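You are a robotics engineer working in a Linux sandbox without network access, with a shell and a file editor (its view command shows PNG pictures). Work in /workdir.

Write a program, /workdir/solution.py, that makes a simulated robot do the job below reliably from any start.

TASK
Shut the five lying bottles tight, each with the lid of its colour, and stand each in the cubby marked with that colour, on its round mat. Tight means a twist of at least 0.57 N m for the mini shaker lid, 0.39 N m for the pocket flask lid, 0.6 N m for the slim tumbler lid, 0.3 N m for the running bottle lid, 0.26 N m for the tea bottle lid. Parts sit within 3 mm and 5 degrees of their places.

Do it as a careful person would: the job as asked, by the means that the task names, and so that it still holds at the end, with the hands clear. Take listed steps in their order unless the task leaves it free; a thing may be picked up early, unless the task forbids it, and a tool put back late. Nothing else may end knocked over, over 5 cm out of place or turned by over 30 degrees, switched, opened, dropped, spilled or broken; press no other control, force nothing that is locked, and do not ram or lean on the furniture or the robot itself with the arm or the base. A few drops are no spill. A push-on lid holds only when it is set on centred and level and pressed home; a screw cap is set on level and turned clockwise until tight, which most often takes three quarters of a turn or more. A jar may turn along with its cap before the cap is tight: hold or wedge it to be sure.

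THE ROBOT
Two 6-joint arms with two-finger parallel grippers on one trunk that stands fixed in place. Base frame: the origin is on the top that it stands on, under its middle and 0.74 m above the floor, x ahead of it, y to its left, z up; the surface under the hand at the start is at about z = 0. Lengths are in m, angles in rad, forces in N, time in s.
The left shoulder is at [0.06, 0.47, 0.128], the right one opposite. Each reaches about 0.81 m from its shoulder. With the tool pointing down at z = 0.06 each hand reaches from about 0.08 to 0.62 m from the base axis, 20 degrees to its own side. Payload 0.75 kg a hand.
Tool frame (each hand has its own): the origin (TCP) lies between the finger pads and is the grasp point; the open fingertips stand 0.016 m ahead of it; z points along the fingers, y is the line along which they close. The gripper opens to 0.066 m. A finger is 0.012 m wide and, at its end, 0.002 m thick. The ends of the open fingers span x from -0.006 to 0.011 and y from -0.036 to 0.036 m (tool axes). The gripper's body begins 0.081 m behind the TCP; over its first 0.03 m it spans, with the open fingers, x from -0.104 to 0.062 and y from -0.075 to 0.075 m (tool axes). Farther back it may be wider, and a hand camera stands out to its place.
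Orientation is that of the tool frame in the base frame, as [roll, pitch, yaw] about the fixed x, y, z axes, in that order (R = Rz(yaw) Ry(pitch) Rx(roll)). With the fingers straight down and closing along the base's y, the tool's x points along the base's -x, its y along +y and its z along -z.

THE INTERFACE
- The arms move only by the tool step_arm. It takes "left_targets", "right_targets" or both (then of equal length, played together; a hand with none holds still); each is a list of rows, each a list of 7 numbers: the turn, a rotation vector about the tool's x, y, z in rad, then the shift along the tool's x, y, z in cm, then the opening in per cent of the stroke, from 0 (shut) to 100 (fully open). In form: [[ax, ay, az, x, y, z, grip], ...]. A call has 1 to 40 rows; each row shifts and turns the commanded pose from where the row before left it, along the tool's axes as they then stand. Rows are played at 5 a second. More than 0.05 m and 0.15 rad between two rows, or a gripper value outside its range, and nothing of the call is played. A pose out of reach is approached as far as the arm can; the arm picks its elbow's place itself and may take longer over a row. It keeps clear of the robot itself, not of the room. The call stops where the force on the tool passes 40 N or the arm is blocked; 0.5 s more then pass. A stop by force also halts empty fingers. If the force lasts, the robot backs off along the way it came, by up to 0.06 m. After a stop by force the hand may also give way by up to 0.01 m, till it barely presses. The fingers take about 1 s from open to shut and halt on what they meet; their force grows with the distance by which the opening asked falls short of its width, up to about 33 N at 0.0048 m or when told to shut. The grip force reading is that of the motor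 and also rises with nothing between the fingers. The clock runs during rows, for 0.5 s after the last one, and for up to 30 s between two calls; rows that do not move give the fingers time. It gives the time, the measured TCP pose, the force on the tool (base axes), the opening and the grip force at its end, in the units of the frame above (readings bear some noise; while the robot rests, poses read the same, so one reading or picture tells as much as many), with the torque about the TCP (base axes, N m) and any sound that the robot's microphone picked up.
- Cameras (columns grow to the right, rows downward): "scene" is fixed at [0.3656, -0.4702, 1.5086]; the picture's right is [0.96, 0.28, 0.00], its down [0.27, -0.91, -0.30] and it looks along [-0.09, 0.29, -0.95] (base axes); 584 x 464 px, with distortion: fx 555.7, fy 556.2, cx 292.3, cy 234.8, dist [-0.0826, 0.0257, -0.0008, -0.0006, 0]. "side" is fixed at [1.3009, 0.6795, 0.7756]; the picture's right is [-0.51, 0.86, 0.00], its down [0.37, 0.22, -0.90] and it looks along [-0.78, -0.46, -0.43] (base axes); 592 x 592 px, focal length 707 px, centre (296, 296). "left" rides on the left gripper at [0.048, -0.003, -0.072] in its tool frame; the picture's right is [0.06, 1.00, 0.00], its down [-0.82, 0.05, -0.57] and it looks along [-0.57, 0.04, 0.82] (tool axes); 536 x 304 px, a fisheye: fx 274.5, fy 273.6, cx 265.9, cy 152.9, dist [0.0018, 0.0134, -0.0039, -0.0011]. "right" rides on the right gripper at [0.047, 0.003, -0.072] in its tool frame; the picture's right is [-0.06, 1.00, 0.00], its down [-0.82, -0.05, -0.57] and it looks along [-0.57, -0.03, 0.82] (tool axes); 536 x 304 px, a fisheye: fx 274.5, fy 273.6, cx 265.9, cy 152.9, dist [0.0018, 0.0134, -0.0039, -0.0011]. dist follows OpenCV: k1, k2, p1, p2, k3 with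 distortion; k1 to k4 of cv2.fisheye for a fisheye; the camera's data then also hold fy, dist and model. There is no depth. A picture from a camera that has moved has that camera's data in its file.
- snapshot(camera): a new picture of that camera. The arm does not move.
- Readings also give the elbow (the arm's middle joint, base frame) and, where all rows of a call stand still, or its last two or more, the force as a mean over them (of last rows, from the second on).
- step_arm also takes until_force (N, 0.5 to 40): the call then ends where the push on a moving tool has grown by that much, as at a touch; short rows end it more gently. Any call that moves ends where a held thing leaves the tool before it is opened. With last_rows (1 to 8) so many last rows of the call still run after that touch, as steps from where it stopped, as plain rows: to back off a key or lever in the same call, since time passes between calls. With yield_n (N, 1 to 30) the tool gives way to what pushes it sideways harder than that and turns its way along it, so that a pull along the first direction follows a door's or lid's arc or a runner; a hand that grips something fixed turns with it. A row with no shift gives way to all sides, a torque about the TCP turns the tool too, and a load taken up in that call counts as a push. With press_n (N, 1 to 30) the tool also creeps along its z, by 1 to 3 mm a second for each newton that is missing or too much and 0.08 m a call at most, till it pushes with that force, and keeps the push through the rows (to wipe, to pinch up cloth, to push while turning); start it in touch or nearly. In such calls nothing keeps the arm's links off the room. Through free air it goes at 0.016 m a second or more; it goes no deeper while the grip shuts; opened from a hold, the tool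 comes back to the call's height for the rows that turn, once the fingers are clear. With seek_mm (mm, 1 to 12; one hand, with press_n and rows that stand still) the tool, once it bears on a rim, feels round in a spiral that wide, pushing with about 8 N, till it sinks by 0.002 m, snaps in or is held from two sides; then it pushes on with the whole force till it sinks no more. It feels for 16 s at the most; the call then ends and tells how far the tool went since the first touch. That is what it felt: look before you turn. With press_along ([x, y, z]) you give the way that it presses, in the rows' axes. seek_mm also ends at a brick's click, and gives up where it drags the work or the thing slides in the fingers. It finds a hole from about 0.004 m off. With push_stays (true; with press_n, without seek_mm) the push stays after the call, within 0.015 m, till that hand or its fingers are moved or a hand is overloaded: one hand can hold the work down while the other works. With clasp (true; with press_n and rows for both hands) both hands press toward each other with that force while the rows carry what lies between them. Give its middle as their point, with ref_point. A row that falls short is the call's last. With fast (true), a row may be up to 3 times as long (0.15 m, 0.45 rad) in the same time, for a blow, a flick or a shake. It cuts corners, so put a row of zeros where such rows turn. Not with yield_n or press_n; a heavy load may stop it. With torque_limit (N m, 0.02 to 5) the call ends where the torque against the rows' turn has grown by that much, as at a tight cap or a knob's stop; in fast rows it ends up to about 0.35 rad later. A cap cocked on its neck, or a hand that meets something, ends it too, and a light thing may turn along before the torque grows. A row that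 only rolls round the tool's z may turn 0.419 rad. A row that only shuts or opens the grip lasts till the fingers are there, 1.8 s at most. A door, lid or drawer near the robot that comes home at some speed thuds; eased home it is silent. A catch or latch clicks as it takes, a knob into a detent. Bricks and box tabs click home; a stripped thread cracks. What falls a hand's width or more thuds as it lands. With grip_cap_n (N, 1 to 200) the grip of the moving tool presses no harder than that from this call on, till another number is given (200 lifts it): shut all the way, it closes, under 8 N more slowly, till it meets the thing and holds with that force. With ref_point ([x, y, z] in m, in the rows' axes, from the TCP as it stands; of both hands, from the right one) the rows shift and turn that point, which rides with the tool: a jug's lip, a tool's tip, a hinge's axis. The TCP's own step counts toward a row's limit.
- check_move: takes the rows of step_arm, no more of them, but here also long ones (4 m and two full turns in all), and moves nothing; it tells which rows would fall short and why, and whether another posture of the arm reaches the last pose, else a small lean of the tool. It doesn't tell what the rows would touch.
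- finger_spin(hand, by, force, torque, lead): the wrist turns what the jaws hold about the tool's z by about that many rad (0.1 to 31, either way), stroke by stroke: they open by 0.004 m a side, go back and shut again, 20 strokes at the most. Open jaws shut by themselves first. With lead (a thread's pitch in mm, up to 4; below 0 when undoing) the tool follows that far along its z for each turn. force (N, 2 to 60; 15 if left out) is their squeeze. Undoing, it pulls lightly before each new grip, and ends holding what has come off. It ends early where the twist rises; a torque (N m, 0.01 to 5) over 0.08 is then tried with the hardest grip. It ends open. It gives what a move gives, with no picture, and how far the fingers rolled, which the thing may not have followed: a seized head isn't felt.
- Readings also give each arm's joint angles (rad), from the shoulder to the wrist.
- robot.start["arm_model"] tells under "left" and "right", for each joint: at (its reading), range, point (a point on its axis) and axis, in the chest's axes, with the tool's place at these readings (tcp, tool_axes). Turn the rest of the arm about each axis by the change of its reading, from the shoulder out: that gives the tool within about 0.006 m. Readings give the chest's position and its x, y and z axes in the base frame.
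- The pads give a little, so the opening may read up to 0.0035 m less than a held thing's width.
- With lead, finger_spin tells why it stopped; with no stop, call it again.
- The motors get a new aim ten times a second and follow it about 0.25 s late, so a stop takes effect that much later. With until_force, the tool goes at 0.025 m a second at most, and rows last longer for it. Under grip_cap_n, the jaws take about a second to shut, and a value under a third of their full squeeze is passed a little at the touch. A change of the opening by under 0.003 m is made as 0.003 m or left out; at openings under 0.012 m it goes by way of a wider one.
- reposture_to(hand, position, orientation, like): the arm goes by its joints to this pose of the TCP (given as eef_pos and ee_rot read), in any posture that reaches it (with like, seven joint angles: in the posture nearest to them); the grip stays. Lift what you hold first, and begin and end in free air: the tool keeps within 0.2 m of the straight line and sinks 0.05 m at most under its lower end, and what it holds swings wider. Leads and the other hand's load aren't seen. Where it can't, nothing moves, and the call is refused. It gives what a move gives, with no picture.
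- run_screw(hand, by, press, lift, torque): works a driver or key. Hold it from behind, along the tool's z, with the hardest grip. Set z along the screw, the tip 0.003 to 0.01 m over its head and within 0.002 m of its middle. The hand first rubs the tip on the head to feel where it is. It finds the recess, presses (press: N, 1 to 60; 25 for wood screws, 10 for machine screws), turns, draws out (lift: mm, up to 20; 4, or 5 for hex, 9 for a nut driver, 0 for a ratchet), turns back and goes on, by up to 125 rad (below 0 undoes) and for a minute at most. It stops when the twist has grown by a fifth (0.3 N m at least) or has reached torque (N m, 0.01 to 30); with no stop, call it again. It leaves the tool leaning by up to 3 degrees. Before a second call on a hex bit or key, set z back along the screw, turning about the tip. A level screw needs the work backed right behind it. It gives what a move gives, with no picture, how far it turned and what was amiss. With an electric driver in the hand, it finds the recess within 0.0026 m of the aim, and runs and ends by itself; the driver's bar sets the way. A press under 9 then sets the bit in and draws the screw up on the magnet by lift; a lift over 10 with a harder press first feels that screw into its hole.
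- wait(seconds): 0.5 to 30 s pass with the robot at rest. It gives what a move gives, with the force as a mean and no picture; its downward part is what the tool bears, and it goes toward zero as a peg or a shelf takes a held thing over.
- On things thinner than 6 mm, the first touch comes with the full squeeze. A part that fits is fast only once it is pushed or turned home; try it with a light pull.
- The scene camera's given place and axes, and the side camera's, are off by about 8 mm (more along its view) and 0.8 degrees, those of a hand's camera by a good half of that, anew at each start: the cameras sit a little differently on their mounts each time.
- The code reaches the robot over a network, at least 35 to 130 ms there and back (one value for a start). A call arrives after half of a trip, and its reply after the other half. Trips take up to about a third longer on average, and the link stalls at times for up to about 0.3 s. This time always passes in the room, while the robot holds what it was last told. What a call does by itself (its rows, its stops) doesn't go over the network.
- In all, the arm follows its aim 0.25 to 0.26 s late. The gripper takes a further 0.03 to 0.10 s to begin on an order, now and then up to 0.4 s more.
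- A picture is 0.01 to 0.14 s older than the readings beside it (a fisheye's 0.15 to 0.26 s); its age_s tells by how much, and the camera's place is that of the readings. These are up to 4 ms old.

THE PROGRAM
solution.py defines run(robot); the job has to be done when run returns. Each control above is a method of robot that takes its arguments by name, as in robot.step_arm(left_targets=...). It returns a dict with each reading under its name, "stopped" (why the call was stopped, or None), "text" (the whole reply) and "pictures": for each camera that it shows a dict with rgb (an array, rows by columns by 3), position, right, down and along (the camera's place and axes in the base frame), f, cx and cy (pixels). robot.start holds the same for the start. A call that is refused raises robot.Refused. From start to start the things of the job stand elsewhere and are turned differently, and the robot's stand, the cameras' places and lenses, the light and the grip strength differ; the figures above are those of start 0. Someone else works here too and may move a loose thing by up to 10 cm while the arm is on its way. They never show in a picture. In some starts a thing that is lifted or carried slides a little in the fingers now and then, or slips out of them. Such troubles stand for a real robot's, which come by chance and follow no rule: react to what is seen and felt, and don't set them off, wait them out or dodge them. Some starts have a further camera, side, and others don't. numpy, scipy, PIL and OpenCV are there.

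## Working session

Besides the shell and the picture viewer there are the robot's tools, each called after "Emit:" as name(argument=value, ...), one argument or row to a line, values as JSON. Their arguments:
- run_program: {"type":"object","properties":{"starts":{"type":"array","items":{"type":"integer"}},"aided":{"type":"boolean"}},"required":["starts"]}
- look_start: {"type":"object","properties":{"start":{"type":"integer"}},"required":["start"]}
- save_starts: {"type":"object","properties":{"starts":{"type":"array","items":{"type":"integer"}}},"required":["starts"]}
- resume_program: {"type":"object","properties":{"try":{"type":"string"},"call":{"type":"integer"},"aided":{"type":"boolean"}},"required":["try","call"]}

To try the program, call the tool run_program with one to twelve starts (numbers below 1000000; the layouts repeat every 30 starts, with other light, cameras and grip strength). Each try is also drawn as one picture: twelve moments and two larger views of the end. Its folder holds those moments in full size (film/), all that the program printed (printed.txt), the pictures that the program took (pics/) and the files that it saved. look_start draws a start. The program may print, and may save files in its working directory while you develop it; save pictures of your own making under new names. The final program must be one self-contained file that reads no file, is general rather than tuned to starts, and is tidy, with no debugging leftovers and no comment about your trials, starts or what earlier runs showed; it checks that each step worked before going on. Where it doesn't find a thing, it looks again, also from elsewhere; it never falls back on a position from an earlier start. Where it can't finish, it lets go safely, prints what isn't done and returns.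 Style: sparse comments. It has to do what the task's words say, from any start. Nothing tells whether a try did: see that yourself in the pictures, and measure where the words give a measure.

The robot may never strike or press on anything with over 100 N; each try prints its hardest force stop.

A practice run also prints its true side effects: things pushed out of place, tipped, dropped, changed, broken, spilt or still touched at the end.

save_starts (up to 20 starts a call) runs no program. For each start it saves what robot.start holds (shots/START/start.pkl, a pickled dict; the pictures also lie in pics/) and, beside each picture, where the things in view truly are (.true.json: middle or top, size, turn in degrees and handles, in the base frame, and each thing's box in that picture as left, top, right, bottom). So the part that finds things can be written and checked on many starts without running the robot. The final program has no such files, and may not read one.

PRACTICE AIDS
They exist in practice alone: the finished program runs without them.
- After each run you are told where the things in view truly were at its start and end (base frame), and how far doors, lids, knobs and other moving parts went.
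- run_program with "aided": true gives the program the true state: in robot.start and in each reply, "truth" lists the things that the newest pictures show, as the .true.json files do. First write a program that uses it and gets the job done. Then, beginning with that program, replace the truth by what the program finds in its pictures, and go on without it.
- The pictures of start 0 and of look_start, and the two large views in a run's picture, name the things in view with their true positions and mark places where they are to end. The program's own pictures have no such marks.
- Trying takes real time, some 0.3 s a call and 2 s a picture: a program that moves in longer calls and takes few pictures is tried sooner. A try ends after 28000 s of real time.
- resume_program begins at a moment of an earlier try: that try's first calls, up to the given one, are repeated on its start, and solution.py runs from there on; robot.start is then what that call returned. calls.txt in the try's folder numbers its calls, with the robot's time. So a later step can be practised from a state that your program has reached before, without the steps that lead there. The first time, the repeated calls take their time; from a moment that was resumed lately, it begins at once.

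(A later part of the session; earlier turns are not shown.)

```bash
cd /workdir; wc -l src/*; cat src/10_geometry.py src/20_vision.py
```

```text
  170 src/10_geometry.py
  359 src/20_vision.py
  210 src/30_world.py
  282 src/40_motion.py
  292 src/50_scene.py
  171 src/55_plans.py
  502 src/60_task.py
 1986 total
"""Screws the matching lid onto each of five lying bottles and stands it in the cubby of its colour."""
import itertools

import cv2
import numpy as np
from scipy.ndimage import maximum_filter1d
from scipy.spatial.distance import cdist
from scipy.spatial.transform import Rotation

DEG = np.pi / 180
SIDE = {'left': 1, 'right': -1}
OTHER = {'left': 'right', 'right': 'left'}
X, Y, Z = np.eye(3)


# ---------------------------------------------------------------- geometry

def unit(v):
    return v / np.maximum(np.linalg.norm(v, axis=-1, keepdims=True), 1e-12)


def rotation(vector):
    return Rotation.from_rotvec(vector).as_matrix()


def rotvec(R):
    return Rotation.from_matrix(R).as_rotvec()


def pose(R, p):
    T = np.eye(4)
    T[:3, :3], T[:3, 3] = R, p
    return T


def shift(p):
    return pose(np.eye(3), p)


def turn(axis, angle):
    """Turn about axis 0, 1 or 2; an array of angles gives a stack of poses."""
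    i, j = (axis + 1) % 3, (axis + 2) % 3
    T = np.tile(np.eye(4), np.shape(angle) + (1, 1))
    T[..., i, i] = T[..., j, j] = np.cos(angle)
    T[..., j, i] = np.sin(angle)
    T[..., i, j] = -np.sin(angle)
    return T


def grid(*axes):
    return np.stack(np.meshgrid(*axes, indexing='ij'), -1).reshape(-1, len(axes)).T


def placed(x, y, z, yaw=0.0):
    """Level poses; arrays give a stack of them."""
    x, y, z, yaw = np.broadcast_arrays(x, y, z, yaw)
    T = turn(2, yaw)
    T[..., :3, 3] = np.stack([x, y, z], -1)
    return T


def inverse(T):
    return pose(T[:3, :3].T, -T[:3, :3].T @ T[:3, 3])


def apply(T, points):
    moved = np.asarray(points) @ np.swapaxes(T[..., :3, :3], -1, -2)
    return moved + (T[..., None, :3, 3] if np.ndim(points) > 1 else T[..., :3, 3])


def between(A, B, share):
    R = A[:3, :3] @ rotation(share * rotvec(A[:3, :3].T @ B[:3, :3]))
    return pose(R, A[:3, 3] + share * (B[:3, 3] - A[:3, 3]))


def apart(A, B):
    return np.linalg.norm(B[:3, 3] - A[:3, 3]), np.linalg.norm(rotvec(A[:3, :3].T @ B[:3, :3]))


def bearing(v):
    return np.arctan2(v[1], v[0])


def level(heading):
    return turn(2, heading)[..., :3, 0]


def twirled(T, toward):
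    """T turned about its own z till its x points as nearly toward as it can."""
    local = toward @ T[:3, :3]
    return T @ turn(2, np.arctan2(local[..., 1], local[..., 0]))


def angle_between(a, b):
    return np.arccos(np.clip(unit(a) @ unit(b), -1, 1))


def aim(p, yaw, pitch, roll=0.0):
    """Tool pose at p that heads toward yaw and dips by pitch; at roll 0 its camera is underneath."""
    return shift(p) @ turn(2, yaw) @ turn(1, np.pi / 2 + pitch) @ turn(2, roll)


# ---------------------------------------------------------------- kinematics

UPPER_ARM = np.array([0.05955, 0, 0.3])
FOREARM, HAND, OPEN = 0.3, 0.1997, 0.066
JOINT_AXIS = (2, 1, 1, 2, 1, 2)
LOW = np.array([-3.054, -1.815, 0.035, -3.054, 0.25, -3.054])  # the wrist keeps to one side of straight
HIGH = np.array([3.054, 1.221, 3.106, 3.054, 2.199, 3.054])
LINKS = [shift(p) for p in ([0, 0, 0], [0, 0, 0], UPPER_ARM, [0, 0, 0], [0, 0, FOREARM], [0, 0, HAND])]


def shoulder(side):
    return np.array([0.06, 0.47 * SIDE[side], 0.128])


def joint_signs(side):
    return np.where(np.equal(JOINT_AXIS, 2), -SIDE[side], 1)


def link_frames(side, q):
    """Frames of the six links, the tool last, for one posture or a stack of them."""
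    q = np.asarray(q) * joint_signs(side)
    T, frames = shift(shoulder(side)), []
    for j in range(6):
        T = T @ LINKS[j] @ turn(JOINT_AXIS[j], q[..., j])
        frames.append(T)
    return np.stack(frames, -3)


def forward(side, q):
    return link_frames(side, q)[..., 5, :, :]


def joint_screws(side, q):
    """One column a joint: the turn that it gives and the speed of the point at the base origin."""
    F = link_frames(side, q)
    axes = F[range(6), :3, JOINT_AXIS] * joint_signs(side)[:, None]
    return np.c_[axes, np.cross(F[:, :3, 3], axes)].T


def solve_joints(side, T):
    """Elbow-up joint angles for a tool pose or a stack of them; NaN where it is out of reach."""
    wrist = T[..., :3, 3] - HAND * T[..., :3, 2] - shoulder(side)
    heading = np.arctan2(wrist[..., 1], wrist[..., 0])
    span, upper = np.linalg.norm(wrist, axis=-1), np.linalg.norm(UPPER_ARM)
    crank = np.arctan2(UPPER_ARM[0], UPPER_ARM[2])
    with np.errstate(invalid='ignore'):
        lift = (np.arccos(wrist[..., 2] / span) - crank
                - np.arccos((upper ** 2 + span ** 2 - FOREARM ** 2) / (2 * upper * span)))
        bend = crank + np.arccos((span ** 2 - upper ** 2 - FOREARM ** 2) / (2 * upper * FOREARM))
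    M = np.swapaxes(turn(2, heading) @ turn(1, lift + bend), -1, -2) @ T
    q = [heading, lift, bend, np.arctan2(M[..., 1, 2], M[..., 0, 2]),
         np.arccos(np.clip(M[..., 2, 2], -1, 1)), np.arctan2(M[..., 2, 1], -M[..., 2, 0])]
    return np.stack(q, -1) * joint_signs(side)


def read_pose(reading, side):
    return pose(Rotation.from_euler('xyz', reading[side + '_ee_rot']).as_matrix(), reading[side + '_eef_pos'])


def read_joints(reading, side):
    """Joint angles, sharpened by the tool pose, which is read more finely."""
    q = np.delete(np.array(reading[side + '_joint angles'], float), 2)
    T, F, S = read_pose(reading, side), forward(side, q), joint_screws(side, q)
    J = np.r_[S[:3] / 7e-4, (S[3:] + np.cross(S[:3].T, F[:3, 3]).T) / 1e-4, np.eye(6) / 1e-3]
    miss = np.r_[rotvec(T[:3, :3] @ F[:3, :3].T) / 7e-4, (T[:3, 3] - F[:3, 3]) / 1e-4, np.zeros(6)]
    return q + np.linalg.lstsq(J, miss, rcond=None)[0]


# ---------------------------------------------------------------- pictures

# hue and its half range in degrees, least and most chroma, least and most brightness against the table
TINTS = {
    'blue': (241, 25, 0.28, 9, 0.08, 1.1),
    'green': (170, 19, 0.2, 9, 0.06, 9),
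    'orange': (52, 16, 0.58, 9, 0.12, 9),
    'pink': (-2, 24, 0.16, 9, 0.08, 9),
    'cream': (78, 24, 0.075, 0.27, 0.36, 9),
    'wood': (61, 22, 0.2, 0.62, 0.05, 0.85),
}


def band(x, low, high, soft):
    return np.clip(np.minimum(x - low, high - x) / soft + 0.5, 0, 1)


def colourfulness(rgb):
    """Hue and chroma as one complex number."""
    log = np.log(np.maximum(rgb, 0) + 0.03)
    return log[..., 0] - log[..., 1] + 1j * ((log[..., 0] + log[..., 1]) / 2 - log[..., 2])


def likeness(rgb, tint, faded=False):
    """How much white-balanced colours look like a tint, from 0 to 1; sheen fades a colour."""
    colour = colourfulness(rgb)
    chroma, bright = np.abs(colour), rgb.max(-1)
    if tint == 'black':
        return band(bright, -1, 0.36, 0.1) * band(chroma * (bright + 0.03), -1, 0.042, 0.02)
    if tint == 'grey':
        return band(bright, 0.5, 9, 0.1) * band(chroma, -1, 0.06, 0.03)
    hue, spread, c0, c1, v0, v1 = TINTS[tint]
    off = (np.angle(colour) / DEG - hue + 180) % 360 - 180
    c0 = max(c0 / 2, 0.075) if faded else c0
    least = np.maximum(c0, 0.8 - 0.65 * bright) if tint == 'orange' else c0  # wood in the shade comes near it
    return band(off, -spread, spread, 10) * band(chroma, least, c1, min(c0 / 2, 0.15)) * band(bright, v0, v1, v0 / 2)


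class View:
    """A picture with its lens; points are given in the camera's frame."""

    def __init__(self, picture, white=None):
        self.rgb, self.f = picture['rgb'], picture['f']
        self.K = np.array([[self.f, 0, picture['cx']], [0, picture.get('fy', self.f), picture['cy']], [0, 0, 1]])
        self.dist = np.array(picture.get('dist', np.zeros(5)), float)
        self.fisheye = picture.get('model') == 'fisheye'
        u, _, v = np.linalg.svd(np.array([picture['right'], picture['down'], picture['along']]).T)
        self.stated = pose(u @ v, picture['position'])
        self.white = self.table_grey() if white is None else white
        self.image = (self.rgb / self.white).astype(np.float32)

    def table_grey(self):
        spots = np.mgrid[0.28:0.46:0.01, -0.5:0.5:0.01, 0:1].reshape(3, -1).T
        px = self.project(apply(inverse(self.stated), spots))
        px = px[self.inside(px)].round().astype(int)
        colours = self.rgb[px[:, 1], px[:, 0]].astype(float)
        least = colours.min(1)
        return np.median(colours[least > 0.6 * np.percentile(least, 80)], 0)

    def inside(self, px):
        return ((px >= 1) & (px <= np.array(self.rgb.shape[1::-1]) - 2)).all(-1)

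    def project(self, points):
        k, xy, z = self.dist, points[..., :2], points[..., 2:]
        if self.fisheye:
            theta = np.arctan2(np.linalg.norm(xy, axis=-1, keepdims=True), z)
            xy = unit(xy) * np.where(theta < 1.5, theta * np.polyval([*k[3::-1], 1], theta ** 2), 9)
        else:
            xy = np.clip(xy / np.maximum(z, 1e-3), -2, 2)
            r2 = (xy ** 2).sum(-1, keepdims=True)
            xy = xy * (np.polyval([k[4], k[1], k[0], 1], r2) + 2 * (xy @ k[[3, 2]])[..., None]) + r2 * k[[3, 2]]
        return xy * np.diag(self.K)[:2] + self.K[:2, 2]

    def rays(self, px):
        lens = cv2.fisheye if self.fisheye else cv2
        xy = lens.undistortPoints(np.asarray(px, float).reshape(-1, 1, 2), self.K, self.dist)[:, 0]
        return unit(np.c_[xy, np.ones(len(xy))])

    def across(self, points, normals, offsets):
        """Colours at pixel offsets along the normals of points, and whether they lie in the picture."""
        px = self.project(unit(points)[:, None] + np.asarray(offsets)[:, None] / self.f * normals[:, None])
        px = px.astype(np.float32)
        return cv2.remap(self.image, px[..., 0], px[..., 1], cv2.INTER_LINEAR), self.inside(px)

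    def edges(self, points, normals, tint, shady, reach, rim=0.0):
        """How many pixels the border of a tint lies outside each point, and how sure that is.
        Black beyond it is taken for a finger in the way, unless the background there is shady.
        Seen at a glancing angle, a rim that many pixels wide may mirror the room and show no tint."""
        offsets = np.arange(-reach - 3 - rim, reach + 3.1, 0.5)
        colours, seen = self.across(points, normals, offsets)
        count = len(offsets) - 12

        def mean(first, last):
            return sum(colours[:, k:k + count] for k in range(first, last)) / (last - first)

        inner, outer = mean(0, 4), mean(9, 13)
        sure = tinted = likeness(inner, tint, tint != 'wood')
        if tint != 'black':
            sure = sure * band(np.abs(colourfulness(outer) / (colourfulness(inner) + 1e-6) - 1), 0.35, np.inf, 0.2)
        if rim > 1:
            behind = maximum_filter1d(tinted, 2 * int(rim) + 1, origin=int(rim), mode='nearest')
            sure = np.maximum(sure, behind * band(np.abs(np.log((inner + 0.03) / (outer + 0.03))).max(-1), 0.2, 9, 0.1))
        sure = sure * (1 - likeness(outer, tint)) * (seen[:, :count] & seen[:, 12:] & (offsets[6:-6] >= -reach))
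        step = inner - outer
        # against the table, shadows blur the step in brightness, so lean on the step in colour
        shade = {'black': 0, 'cream': 0.85}.get(tint, 0.5) * (outer.mean(-1, keepdims=True) > 0.45)
        contrast = step - shade * step.mean(-1, keepdims=True)
        full = np.maximum((step * contrast).sum(-1), 1e-4)
        sharp = ((mean(4, 6) - mean(7, 9)) * contrast).sum(-1) / full
        score = sure * sharp.clip(0, 1) * np.linalg.norm(contrast, axis=-1) ** 0.5
        i = np.arange(len(points))
        j = np.argmax(score * np.exp(-0.7 * (offsets[6:-6] / reach) ** 2), 1)
        near = colours[i[:, None], j[:, None] + np.arange(3, 10)] - outer[i, j, None]
        covered = ((near * contrast[i, j, None]).sum(-1) / full[i, j, None]).clip(-0.15, 1.15)
        sure = sure[i, j] * (sharp[i, j] > 0.3)
        if tint != 'black':
            sure = sure * np.where(shady, 1, 1 - likeness(outer[i, j], 'black'))
        return offsets[j + 6] + (covered.sum(1) - 3.5) / 2, sure


# ---------------------------------------------------------------- shapes
# outline(eye, f) lists (tint, points, outward normals) of the colour borders seen from eye

def outward(points, tangents, away, eye):
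    normals = unit(np.cross(tangents, points - eye))
    return normals * np.sign((normals * away).sum(1))[:, None]


class Solid:
    """A body of revolution about z. Profile rows: radius, height, 1 if coloured up to the next row."""

    def __init__(self, tint, profile):
        self.tint, self.profile = tint, np.array(profile, float)
        self.radius, self.height = self.profile[:, :2].max(0)
        self.middle = Z * self.height / 2
        wide = self.profile[:-1, 2] * np.diff(self.profile[:, 1]) > 0.011
        self.painted = np.array([self.profile[:-1][wide, 1].min(), self.profile[1:][wide, 1].max()])

    def end_for_end(self, T):
        """The pose that has the coloured part in the same place, but the other way round."""
        return T @ shift(Z * (self.painted.sum() + 0.003)) @ turn(1, np.pi)

    def hit(self, eye, rays):
        """For each ray: whether it first meets a coloured face, and how far off it meets any."""
        depth, coloured = np.full(len(rays), np.inf), np.zeros(len(rays))
        for (r0, h0, colour), (r1, h1, _) in zip(self.profile, self.profile[1:]):
            with np.errstate(all='ignore'):
                if h0 == h1:
                    t = (h0 - eye[2]) / rays[:, 2]
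                    r = np.linalg.norm(eye[:2] + t[:, None] * rays[:, :2], axis=1)
                    meets = [(t, (r - r0) * (r - r1) <= 0)]
                else:
                    k = (r1 - r0) / (h1 - h0)
                    r = r0 + k * (eye[2] - h0)
                    a = (rays ** 2) @ [1, 1, -k * k]
                    b = rays @ [eye[0], eye[1], -r * k]
                    root = np.sqrt(b * b - a * (eye[:2] @ eye[:2] - r * r))
                    meets = [(t, np.abs(eye[2] + t * rays[:, 2] - (h0 + h1) / 2) <= abs(h1 - h0) / 2)
                             for t in ((-b - root) / a, (-b + root) / a)]
                for t, on_face in meets:
                    first = on_face & (t > 0) & (t < depth)
                    depth[first], coloured[first] = t[first], colour
        return coloured, depth

    def depth(self, eye, rays):
        near = np.linalg.norm(np.cross(self.middle - eye, rays), axis=1) < np.hypot(self.radius, self.height / 2)
        depth = np.full(len(rays), np.inf)
        if near.any():
            depth[near] = self.hit(eye, rays[near])[1]
        return depth

    def blends(self, eye, rays, tint):
        """Which rays meet something of this tint, against which no border of that tint would show."""
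        return np.isfinite(self.depth(eye, rays)) if tint == self.tint else False

    def girth(self, height):
        return 2 * np.interp(height, self.profile[1:-1, 1], self.profile[1:-1, 0])

    def filling(self):
        """Points well inside the coloured part."""
        low, high = self.painted + [0.004, -0.004]
        h, a = grid(np.linspace(low, high, 2 + int((high - low) / 0.02)), np.arange(8) * np.pi / 4)
        r = 0.375 * self.girth(h)
        return np.c_[r * np.cos(a), r * np.sin(a), h]

    def outline(self, eye, f):
        step = 5 * np.linalg.norm(eye - self.middle) / f
        points, tangents = [], []
        for (r0, h0, colour), (r1, h1, _) in zip(self.profile, self.profile[1:]):
            if r0 > 0:
                a = np.linspace(0, 2 * np.pi, int(np.clip(2 * np.pi * r0 / step, 24, 90)), endpoint=False) + 0.01
                points.append(np.c_[r0 * np.cos(a), r0 * np.sin(a), h0 + 0 * a])
                tangents.append(np.c_[-np.sin(a), np.cos(a), 0 * a])
            if h0 == h1 or not colour:
                continue
            graze = (r0 + (r1 - r0) / (h1 - h0) * (eye[2] - h0)) / max(np.hypot(*eye[:2]), 1e-9)
            if abs(graze) < 1:
                count = int(np.clip(abs(h1 - h0) / step, 1, 40))
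                for a in np.arctan2(eye[1], eye[0]) + np.array([1, -1]) * np.arccos(graze):
                    radial = np.array([np.cos(a), np.sin(a), 0])
                    run = (r1 - r0) * radial + (h1 - h0) * Z
                    points.append(r0 * radial + h0 * Z + (np.arange(count)[:, None] + 0.5) / count * run)
                    tangents.append(np.tile(run, (count, 1)))
        points = np.vstack(points)
        rays = unit(points - eye)
        normals = unit(np.cross(np.vstack(tangents), rays))
        probes = np.vstack([rays + px / f * normals for px in (-2.5, -0.01, 0.01, 2.5)])
        a, b, c, d = self.hit(eye, probes)[0].reshape(4, -1)
        border = (a == b) & (b != c) & (c == d)
        return [(self.tint, points[border], (normals * (b - c)[:, None])[border])]

    def distance(self, points):
        d = np.stack([np.hypot(points[..., 0], points[..., 1]) - self.radius,
                      np.abs(points[..., 2] - self.height / 2) - self.height / 2], -1)
        return np.linalg.norm(d.clip(0), axis=-1) + d.max(-1).clip(max=0)

    def spheres(self):
        r = min(self.radius, self.height / 2)
        core = [(0, 0, h, r) for h in np.linspace(r, self.height - r, int(self.height / r))]
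        rims = [((self.radius - 0.005) * np.cos(a), (self.radius - 0.005) * np.sin(a), h, 0.005)
                for a in np.arange(8) * np.pi / 4 for h in (0.005, self.height - 0.005)]
        return np.array(core + rims)


class Fingers:
    """The straight edges of the two fingers in the tool's frame."""
    CORNERS = np.array([[8.7, 0.2, 17.3], [-1.1, -0.2, 16.3], [-25.7, 6.7, -50], [18.7, 24.6, -35]]) / 1000
    TAPER = 0.203  # how much the gap between them widens with depth
    middle = np.zeros(3)

    def __init__(self, width):
        self.width = width

    def outline(self, eye, f):
        found = []
        for mirror in (1, -1):
            P = (self.CORNERS + Y * self.width / 2) * [1, mirror, 1]
            for i, j, count in ((0, 1, 8), (1, 2, 20), (0, 3, 20)):
                points = np.linspace(P[i], P[j], count + 5)[2:-3]
                found.append((points, outward(points, P[j] - P[i], points - P.mean(0), eye)))
        return [('black', *map(np.vstack, zip(*found)))]


class Balls:
    """Spheres round an arm, as something that hides things."""
    T, tint = np.eye(4), 'black'

    def __init__(self, centres, radii):
        self.centres, self.radii, self.shape = centres, radii, self

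    def depth(self, eye, rays):
        along = rays @ (self.centres - eye).T
        beyond = ((self.centres - eye) ** 2).sum(1) - self.radii ** 2
        with np.errstate(invalid='ignore'):
            t = along - np.sqrt(along ** 2 - beyond)
        return np.where(t > 0.02, t, np.inf).min(1)

    def blends(self, eye, rays, tint):
        return False


class Rack:
    """The row of cubbies; its origin is on the table under the middle mat, x out of the openings."""
    PITCH, MAT, FLOOR, TOP, BOARD = 0.128, 0.038, 0.012, 0.2335, 0.012
    BACK, FRONT, LIP, HALF = -0.0565, 0.0353, 0.048, 0.326
    TAG_HALF, TAG_DEPTH = 0.035, 0.0327
    middle, tint = np.zeros(3), 'wood'

    def __init__(self, order):
        self.order = order
        walls = [((self.BACK, y - self.BOARD / 2, 0), (self.FRONT, y + self.BOARD / 2, self.TOP))
                 for y in (np.arange(6) - 2.5) * self.PITCH]
        self.boxes = np.array(walls + [
            ((self.BACK, -self.HALF, 0), (self.LIP, self.HALF, self.FLOOR)),
            ((self.BACK, -self.HALF, self.TOP - self.BOARD), (self.FRONT, self.HALF, self.TOP)),
            ((self.BACK, -self.HALF, 0), (self.BACK + self.BOARD, self.HALF, self.TOP))])

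    def mat(self, tint):
        return np.array([0, (self.order.index(tint) - 2) * self.PITCH, self.FLOOR])

    def floor(self, points):
        x, y = points[..., 0], points[..., 1]
        return self.FLOOR * ((self.BACK < x) & (x < self.LIP) & (np.abs(y) < self.HALF))

    def depth(self, eye, rays):
        with np.errstate(all='ignore'):
            t = (self.boxes - eye) / rays[:, None, None]
        enter, leave = t.min(2).max(-1), t.max(2).min(-1)
        return np.where((enter < leave) & (enter > 0), enter, np.inf).min(1)

    def blends(self, eye, rays, tint):
        if tint not in self.order:
            return False
        mat = self.mat(tint)
        floor = eye + rays * (mat[2] - eye[2]) / np.minimum(rays[:, 2:], -1e-6)
        return np.linalg.norm(floor - mat, axis=1) < self.MAT + 0.004

    def outline(self, eye, f):
        found = []
        a = np.arange(40) * np.pi / 20
        ring = np.c_[np.cos(a), np.sin(a), 0 * a]
        k = np.linspace(-0.8, 0.8, 6)
        tag = np.r_[np.c_[0 * k - 1, k, 0 * k], np.c_[k, 0 * k + 1, 0 * k], np.c_[k, 0 * k - 1, 0 * k]]
        for tint in self.order:
            points = self.mat(tint) + self.MAT * ring
            free = np.all([self.depth(eye, unit(p - eye)) > np.linalg.norm(p - eye, axis=1) - 0.003
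                           for p in (points, points + 0.005 * ring)], 0)
            found.append((tint, points[free], outward(points, np.cross(Z, ring), ring, eye)[free]))
            if eye[2] > self.TOP + 0.05:
                centre = [self.FRONT - self.TAG_DEPTH / 2, self.mat(tint)[1], self.TOP]
                points, away = centre + tag * [self.TAG_DEPTH / 2, self.TAG_HALF, 0], np.trunc(tag)
                found.append((tint, points, outward(points, np.cross(Z, away), away, eye)))
        lines = [((x, -self.HALF, z), (x, self.HALF, z), 40) for x, z in (
            (self.LIP, 0), (self.LIP, self.FLOOR), (self.BACK, 0), (self.BACK, self.TOP), (self.FRONT, self.TOP))]
        for y in (-self.HALF, self.HALF):
            lines += [((self.BACK, y, z), (self.FRONT, y, z), 8) for z in (0, self.TOP)]
            lines += [((x, y, 0), (x, y, self.TOP), 8) for x in (self.BACK, self.FRONT)]
        points = np.vstack([np.linspace(p, q, n + 2)[1:-1] for p, q, n in lines])
        rays = unit(points - eye)
        normals = unit(np.cross(np.vstack([np.tile(np.subtract(q, p), (n, 1)) for p, q, n in lines]), rays))
        b, c = (np.isfinite(self.depth(eye, rays + px / f * normals)) for px in (-0.4, 0.4))
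        return found + [('wood', points[b != c], (normals * (1.0 * b - c)[:, None])[b != c])]

    def distance(self, points):
        d = np.abs(points[..., None, :] - self.boxes.mean(1)) - np.ptp(self.boxes, axis=1) / 2
        return (np.linalg.norm(d.clip(0), axis=-1) + d.max(-1).clip(max=0)).min(-1)


class Model:
    """Sizes of one bottle and its lid, given in mm, and the twist that shuts it."""
    NECK, FOOT, BEVEL, WALL = 0.0206, 0.0078, 0.001, 0.0027
    lead, travel = 0.004 / (2 * np.pi), 0.006  # how far the lid sinks in a radian, and in all

    def __init__(self, name, tint, twist, steel, bottle, lid):
        self.name, self.tint, self.twist, self.steel = name, tint, twist, steel
        r, neck, length, slope = np.array(bottle) / 1000
        lid_r, self.skirt, boss_r, boss_h, cover = np.array(lid) / 1000
        self.neck, self.seat = neck, length - cover
        bare = 0 if steel else 1
        foot = [(0, 0, 0), (r, 0, 0), (r, self.FOOT, 1)] if steel else [(0, 0, 1), (r, 0, 1)]
        body = foot + [(r, length - self.NECK - slope, 1), (neck, length - self.NECK, bare)]
        boss = [(boss_r, self.skirt, bare), (boss_r, self.skirt + boss_h, bare)] if boss_r else []
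        lid = [(lid_r, 0, 1), (lid_r, self.skirt - self.BEVEL, 1), (lid_r - self.BEVEL, self.skirt, 1),
               *boss, (0, self.skirt + boss_h, 1)]
        self.bottle = Solid(tint, body + [(neck, length, 1), (neck - self.WALL, length, bare), (0, length, bare)])
        self.lid = Solid(tint, [(0, 0, 1)] + lid)
        self.shut = Solid(tint, body + [(neck, self.seat, 1)] + [(a, h + self.seat, c) for a, h, c in lid])


# bottle: radius, neck radius, length, shoulder height
# lid: radius, height, radius and height of the boss on its top, depth of the neck in it when shut
MODELS = {m.tint: m for m in (
    Model('mini shaker', 'pink', 0.57, False, (27.7, 23.2, 145, 2), (28.3, 23.3, 0, 0, 16)),
    Model('pocket flask', 'blue', 0.39, True, (23.9, 19.3, 158.3, 3.3), (23.8, 31.6, 12.55, 0.8, 16.5)),
    Model('slim tumbler', 'cream', 0.6, True, (27.45, 23.3, 135.5, 3.4), (27.75, 25.5, 0, 0, 16.4)),
    Model('running bottle', 'green', 0.3, False, (26.4, 17.2, 158, 13.7), (21.6, 25.7, 7.5, 9, 16.1)),
    Model('tea bottle', 'orange', 0.26, True, (25.9, 20.75, 150.1, 3.5), (25.4, 27.8, 14.25, 0.6, 16.7)))}
```

```bash
cd /workdir; cat src/30_world.py
```

```text
# ---------------------------------------------------------------- estimate of the scene

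def about(point):
    """Maps a twist about the base origin to the same twist about point."""
    M = np.eye(6)
    M[3:, :3] = np.cross(point, np.eye(3))
    return M


class Belief:
    """Mean and covariance of all that is estimated."""

    def __init__(self):
        self.x, self.P = np.zeros(0), np.zeros((0, 0))

    def add(self, sigma):
        slots = len(self.x) + np.arange(len(sigma))
        self.x, self.P = np.pad(self.x, (0, len(sigma))), np.pad(self.P, (0, len(sigma)))
        self.loosen(slots, sigma)
        return slots

    def copy(self):
        return self.x.copy(), self.P.copy()

    def restore(self, copy):
        self.x, self.P = (a.copy() for a in copy)

    def loosen(self, slots, sigma, keep=1.0):
        keep = np.broadcast_to(keep, len(slots))
        self.x[slots] *= keep
        self.P[slots] *= keep[:, None]
        self.P[:, slots] *= keep
        self.P[slots, slots] += np.square(sigma)

    def learn(self, J, miss, sigma, gate=np.inf):
        """Takes in a measurement, unless it lies more than gate deviations off."""
        trust = np.linalg.inv(J @ self.P @ J.T + np.eye(len(J)) * np.square(sigma))
        if miss @ trust @ miss < gate ** 2:
            gain = self.P @ J.T @ trust
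            self.x, self.P = self.x + gain @ miss, self.P - gain @ J @ self.P


class Frame:
    """An uncertain pose, fixed in the room or riding on a parent; sigma lists three turns, then three shifts."""

    def __init__(self, belief, T, sigma, parent=None, shape=None):
        self.belief, self.slots, self.shape = belief, belief.add(np.zeros(6)), shape
        self.put(T, sigma, parent)

    def put(self, T, sigma, parent=None, pivot=None):
        self.rest, self.parent, self.pivot = T, parent, T[:3, 3] if pivot is None else pivot
        self.belief.loosen(self.slots, sigma, 0.0)

    def loosen(self, sigma):
        self.belief.loosen(self.slots, sigma)

    @property
    def local(self):
        x = self.belief.x[self.slots]
        return pose(rotation(x[:3]), self.pivot + x[3:]) @ shift(-self.pivot) @ self.rest

    @property
    def T(self):
        return self.parent.T @ self.local if self.parent else self.local

    def motion(self):
        """The twist of this frame for a change of each estimated number."""
        J = self.parent.motion() if self.parent else np.zeros((6, len(self.belief.x)))
        base = self.parent.T if self.parent else np.eye(4)
        pivot = apply(base, self.pivot + self.belief.x[self.slots[3:]])
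        J[:, self.slots] += about(-pivot) @ np.kron(np.eye(2), base[:3, :3])
        return J


def drift(frame, other, point):
    """How a point of a frame moves against another frame for a change of each estimated number."""
    return (about(point) @ (frame.motion() - other.motion()))[3:]


class Linkage:
    """Where an arm truly is: its readings plus fixed offsets, the play of the gears and a rest that wanders."""
    OFFSET = np.array([0.6, 1, 1, 1.5, 2, 3]) * DEG
    WANDER = np.array([0.12, 0.12, 0.15, 0.15, 0.2, 0.2]) * DEG
    PLAY = np.array([0.17, 0, 0, 0, 0, 0]) * DEG
    PLAY_SIGMA = np.array([0.15, 0.1, 0.1, 0.15, 0.15, 0.2]) * DEG

    def __init__(self, belief, side, reading):
        self.belief, self.side = belief, side
        self.offset, self.wander, self.play = (belief.add(s) for s in (self.OFFSET, self.WANDER, self.PLAY_SIGMA))
        belief.x[self.play] = self.PLAY
        self.read, self.flank = read_joints(reading, side), np.zeros(6)

    def advance(self, postures):
        for q in postures:
            step = q - self.read
            self.flank = np.clip(self.flank + step / (0.3 * DEG), -1, 1)
            keep = np.exp(-np.abs(step) / 0.15 - np.abs(step[:5]).sum() / 0.6)
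            self.belief.loosen(self.wander, self.WANDER * np.sqrt(1 - keep ** 2), keep)
            self.read = q

    @property
    def error(self):
        x = self.belief.x
        return x[self.offset] + x[self.wander] - self.flank * x[self.play]

    @property
    def q(self):
        return self.read + self.error

    @property
    def T(self):
        return forward(self.side, self.q)

    def motion(self):
        J, screws = np.zeros((6, len(self.belief.x))), joint_screws(self.side, self.q)
        J[:, self.offset] = J[:, self.wander] = screws
        J[:, self.play] = -screws * self.flank
        return J


def unhidden(eye, points, scenery, tint=None):
    """Which points nothing hides from eye; given a tint, also with nothing of that tint behind them."""
    free, distance = np.ones(len(points), bool), np.linalg.norm(points - eye, axis=1)
    for T, shape in scenery:
        sight = apply(inverse(T), eye), unit(points - eye) @ T[:3, :3]
        free &= (shape.depth(*sight) > distance - 0.002) & np.logical_not(shape.blends(*sight, tint))
    return free


class Sighting:
    """The colour borders of one thing as measured in one picture."""
    MISFIT = np.array([0.15 * DEG] * 3 + [0.00025] * 3)

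    def __init__(self, view, camera, thing, scenery, reach=None):
        belief, Tc, To = thing.belief, camera.T, thing.T
        M, centre = inverse(Tc) @ To, apply(To, thing.shape.middle)
        self.J = about(centre) @ (thing.motion() - camera.motion())
        racks = [(inverse(other.T) @ Tc, other.shape) for other in scenery if other.shape.tint == 'wood']
        scenery = [(other.T, other.shape) for other in scenery if other is not thing]
        parts = []
        for tint, points, normals in thing.shape.outline(inverse(M)[:3, 3], view.f):
            seen = view.inside(view.project(apply(M, points)))
            if seen.any():
                seen[seen] = unhidden(Tc[:3, 3], apply(To, points[seen]), scenery, tint)
            if seen.any():
                points = apply(M, points[seen])
                shady = sum(np.isfinite(rack.depth(T[:3, 3], unit(points) @ T[:3, :3].T)) for T, rack in racks)
                parts.append((points, normals[seen] @ M[:3, :3].T, tint, shady))
        self.count = sum(len(part[0]) for part in parts)
        if self.count < 6:
            self.count = self.support = self.against = 0
            return
        points, normals = (np.vstack([part[k] for part in parts]) for k in (0, 1))
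        zoom = view.f / np.linalg.norm(points, axis=1, keepdims=True)
        pull = normals @ Tc[:3, :3].T * zoom
        self.A = np.c_[np.cross(apply(Tc, points) - centre, pull), pull]
        self.noise = np.hypot(0.5, 0.0003 * np.median(zoom))
        self.least = 8 * np.sqrt(0.5 * self.noise)
        spread = np.sqrt(np.einsum('ij,jk,ik->i', self.A, self.J @ belief.P @ self.J.T, self.A).max())
        self.reach = float(np.clip(3 * spread + 2 if reach is None else reach, self.least, 45))
        rim, telling = 0, np.ones(self.count)
        if isinstance(thing.shape, Solid):
            rim = 0.3 * np.median(zoom) * thing.shape.radius * (self.reach < 2.5 * self.least)
            if thing.shape.height > 0.1:
                telling = 1.0 * (np.abs(unit(points) @ M[:3, 2]) < 0.87)  # seen end on, a side mirrors the room
        self.miss, self.sure = map(np.concatenate, zip(*[view.edges(*part, self.reach, rim) for part in parts]))
        inner, _ = view.across(points, normals, [-3])
        self.support = self.sure @ (np.abs(self.miss) < 2.4 * self.noise)
        self.against = telling @ (likeness(inner[:, 0], 'grey') * (self.sure < 0.3)
                                  + self.sure * (np.abs(self.miss) > 3.5 * self.noise))
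        self.pixels = view.project(points)

    @property
    def doubtful(self):
        return self.against > 4 + 0.4 * self.support or self.support < 0.35 * self.count - 8

    @property
    def refuted(self):
        return self.against > max(15, 2 * self.support, 0.4 * self.count)

    def information(self, change, scale):
        scale = max(scale, 1.5 * self.noise)
        weight = self.sure / (1 + ((self.miss - self.A @ (self.J @ change)) / scale) ** 2) / (scale / 1.5) ** 2
        A = np.c_[self.A, self.miss]
        swell = weight @ A  # all borders may be seen too far out or in together
        N = A.T @ (weight[:, None] * A) - np.outer(swell, swell) / (weight.sum() + self.noise ** -2)
        N = np.linalg.solve(np.eye(6) + N[:6, :6] * self.MISFIT ** 2, N[:6])
        return self.J.T @ N[:, :6] @ self.J, self.J.T @ N[:, 6]


def fit(view, camera, things, scenery=()):
    """Moves the belief till the things' outlines match the picture; gives the sightings."""
    belief = camera.belief
    prior, P = belief.x.copy(), belief.P
    sightings = {t: s for t in things for s in [Sighting(view, camera, t, scenery)] if s.count}
    settled = 0
    while sightings and settled < 2:
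        settled += all(s.reach < 1.1 * s.least for s in sightings.values())
        change = np.zeros(len(prior))
        for share in (0.5, 0.25, 0.15):
            H, g = map(sum, zip(*[s.information(change, share * s.reach) for s in sightings.values()]))
            P = np.linalg.solve(np.eye(len(prior)) + belief.P @ H, belief.P)
            change = prior + P @ (g + H @ (belief.x - prior)) - belief.x
        belief.x = belief.x + change
        sightings = {t: s for t, old in sightings.items()
                     for s in [Sighting(view, camera, t, scenery, 0.6 * old.reach)] if s.count}
    belief.P = (P + P.T) / 2
    return sightings
```

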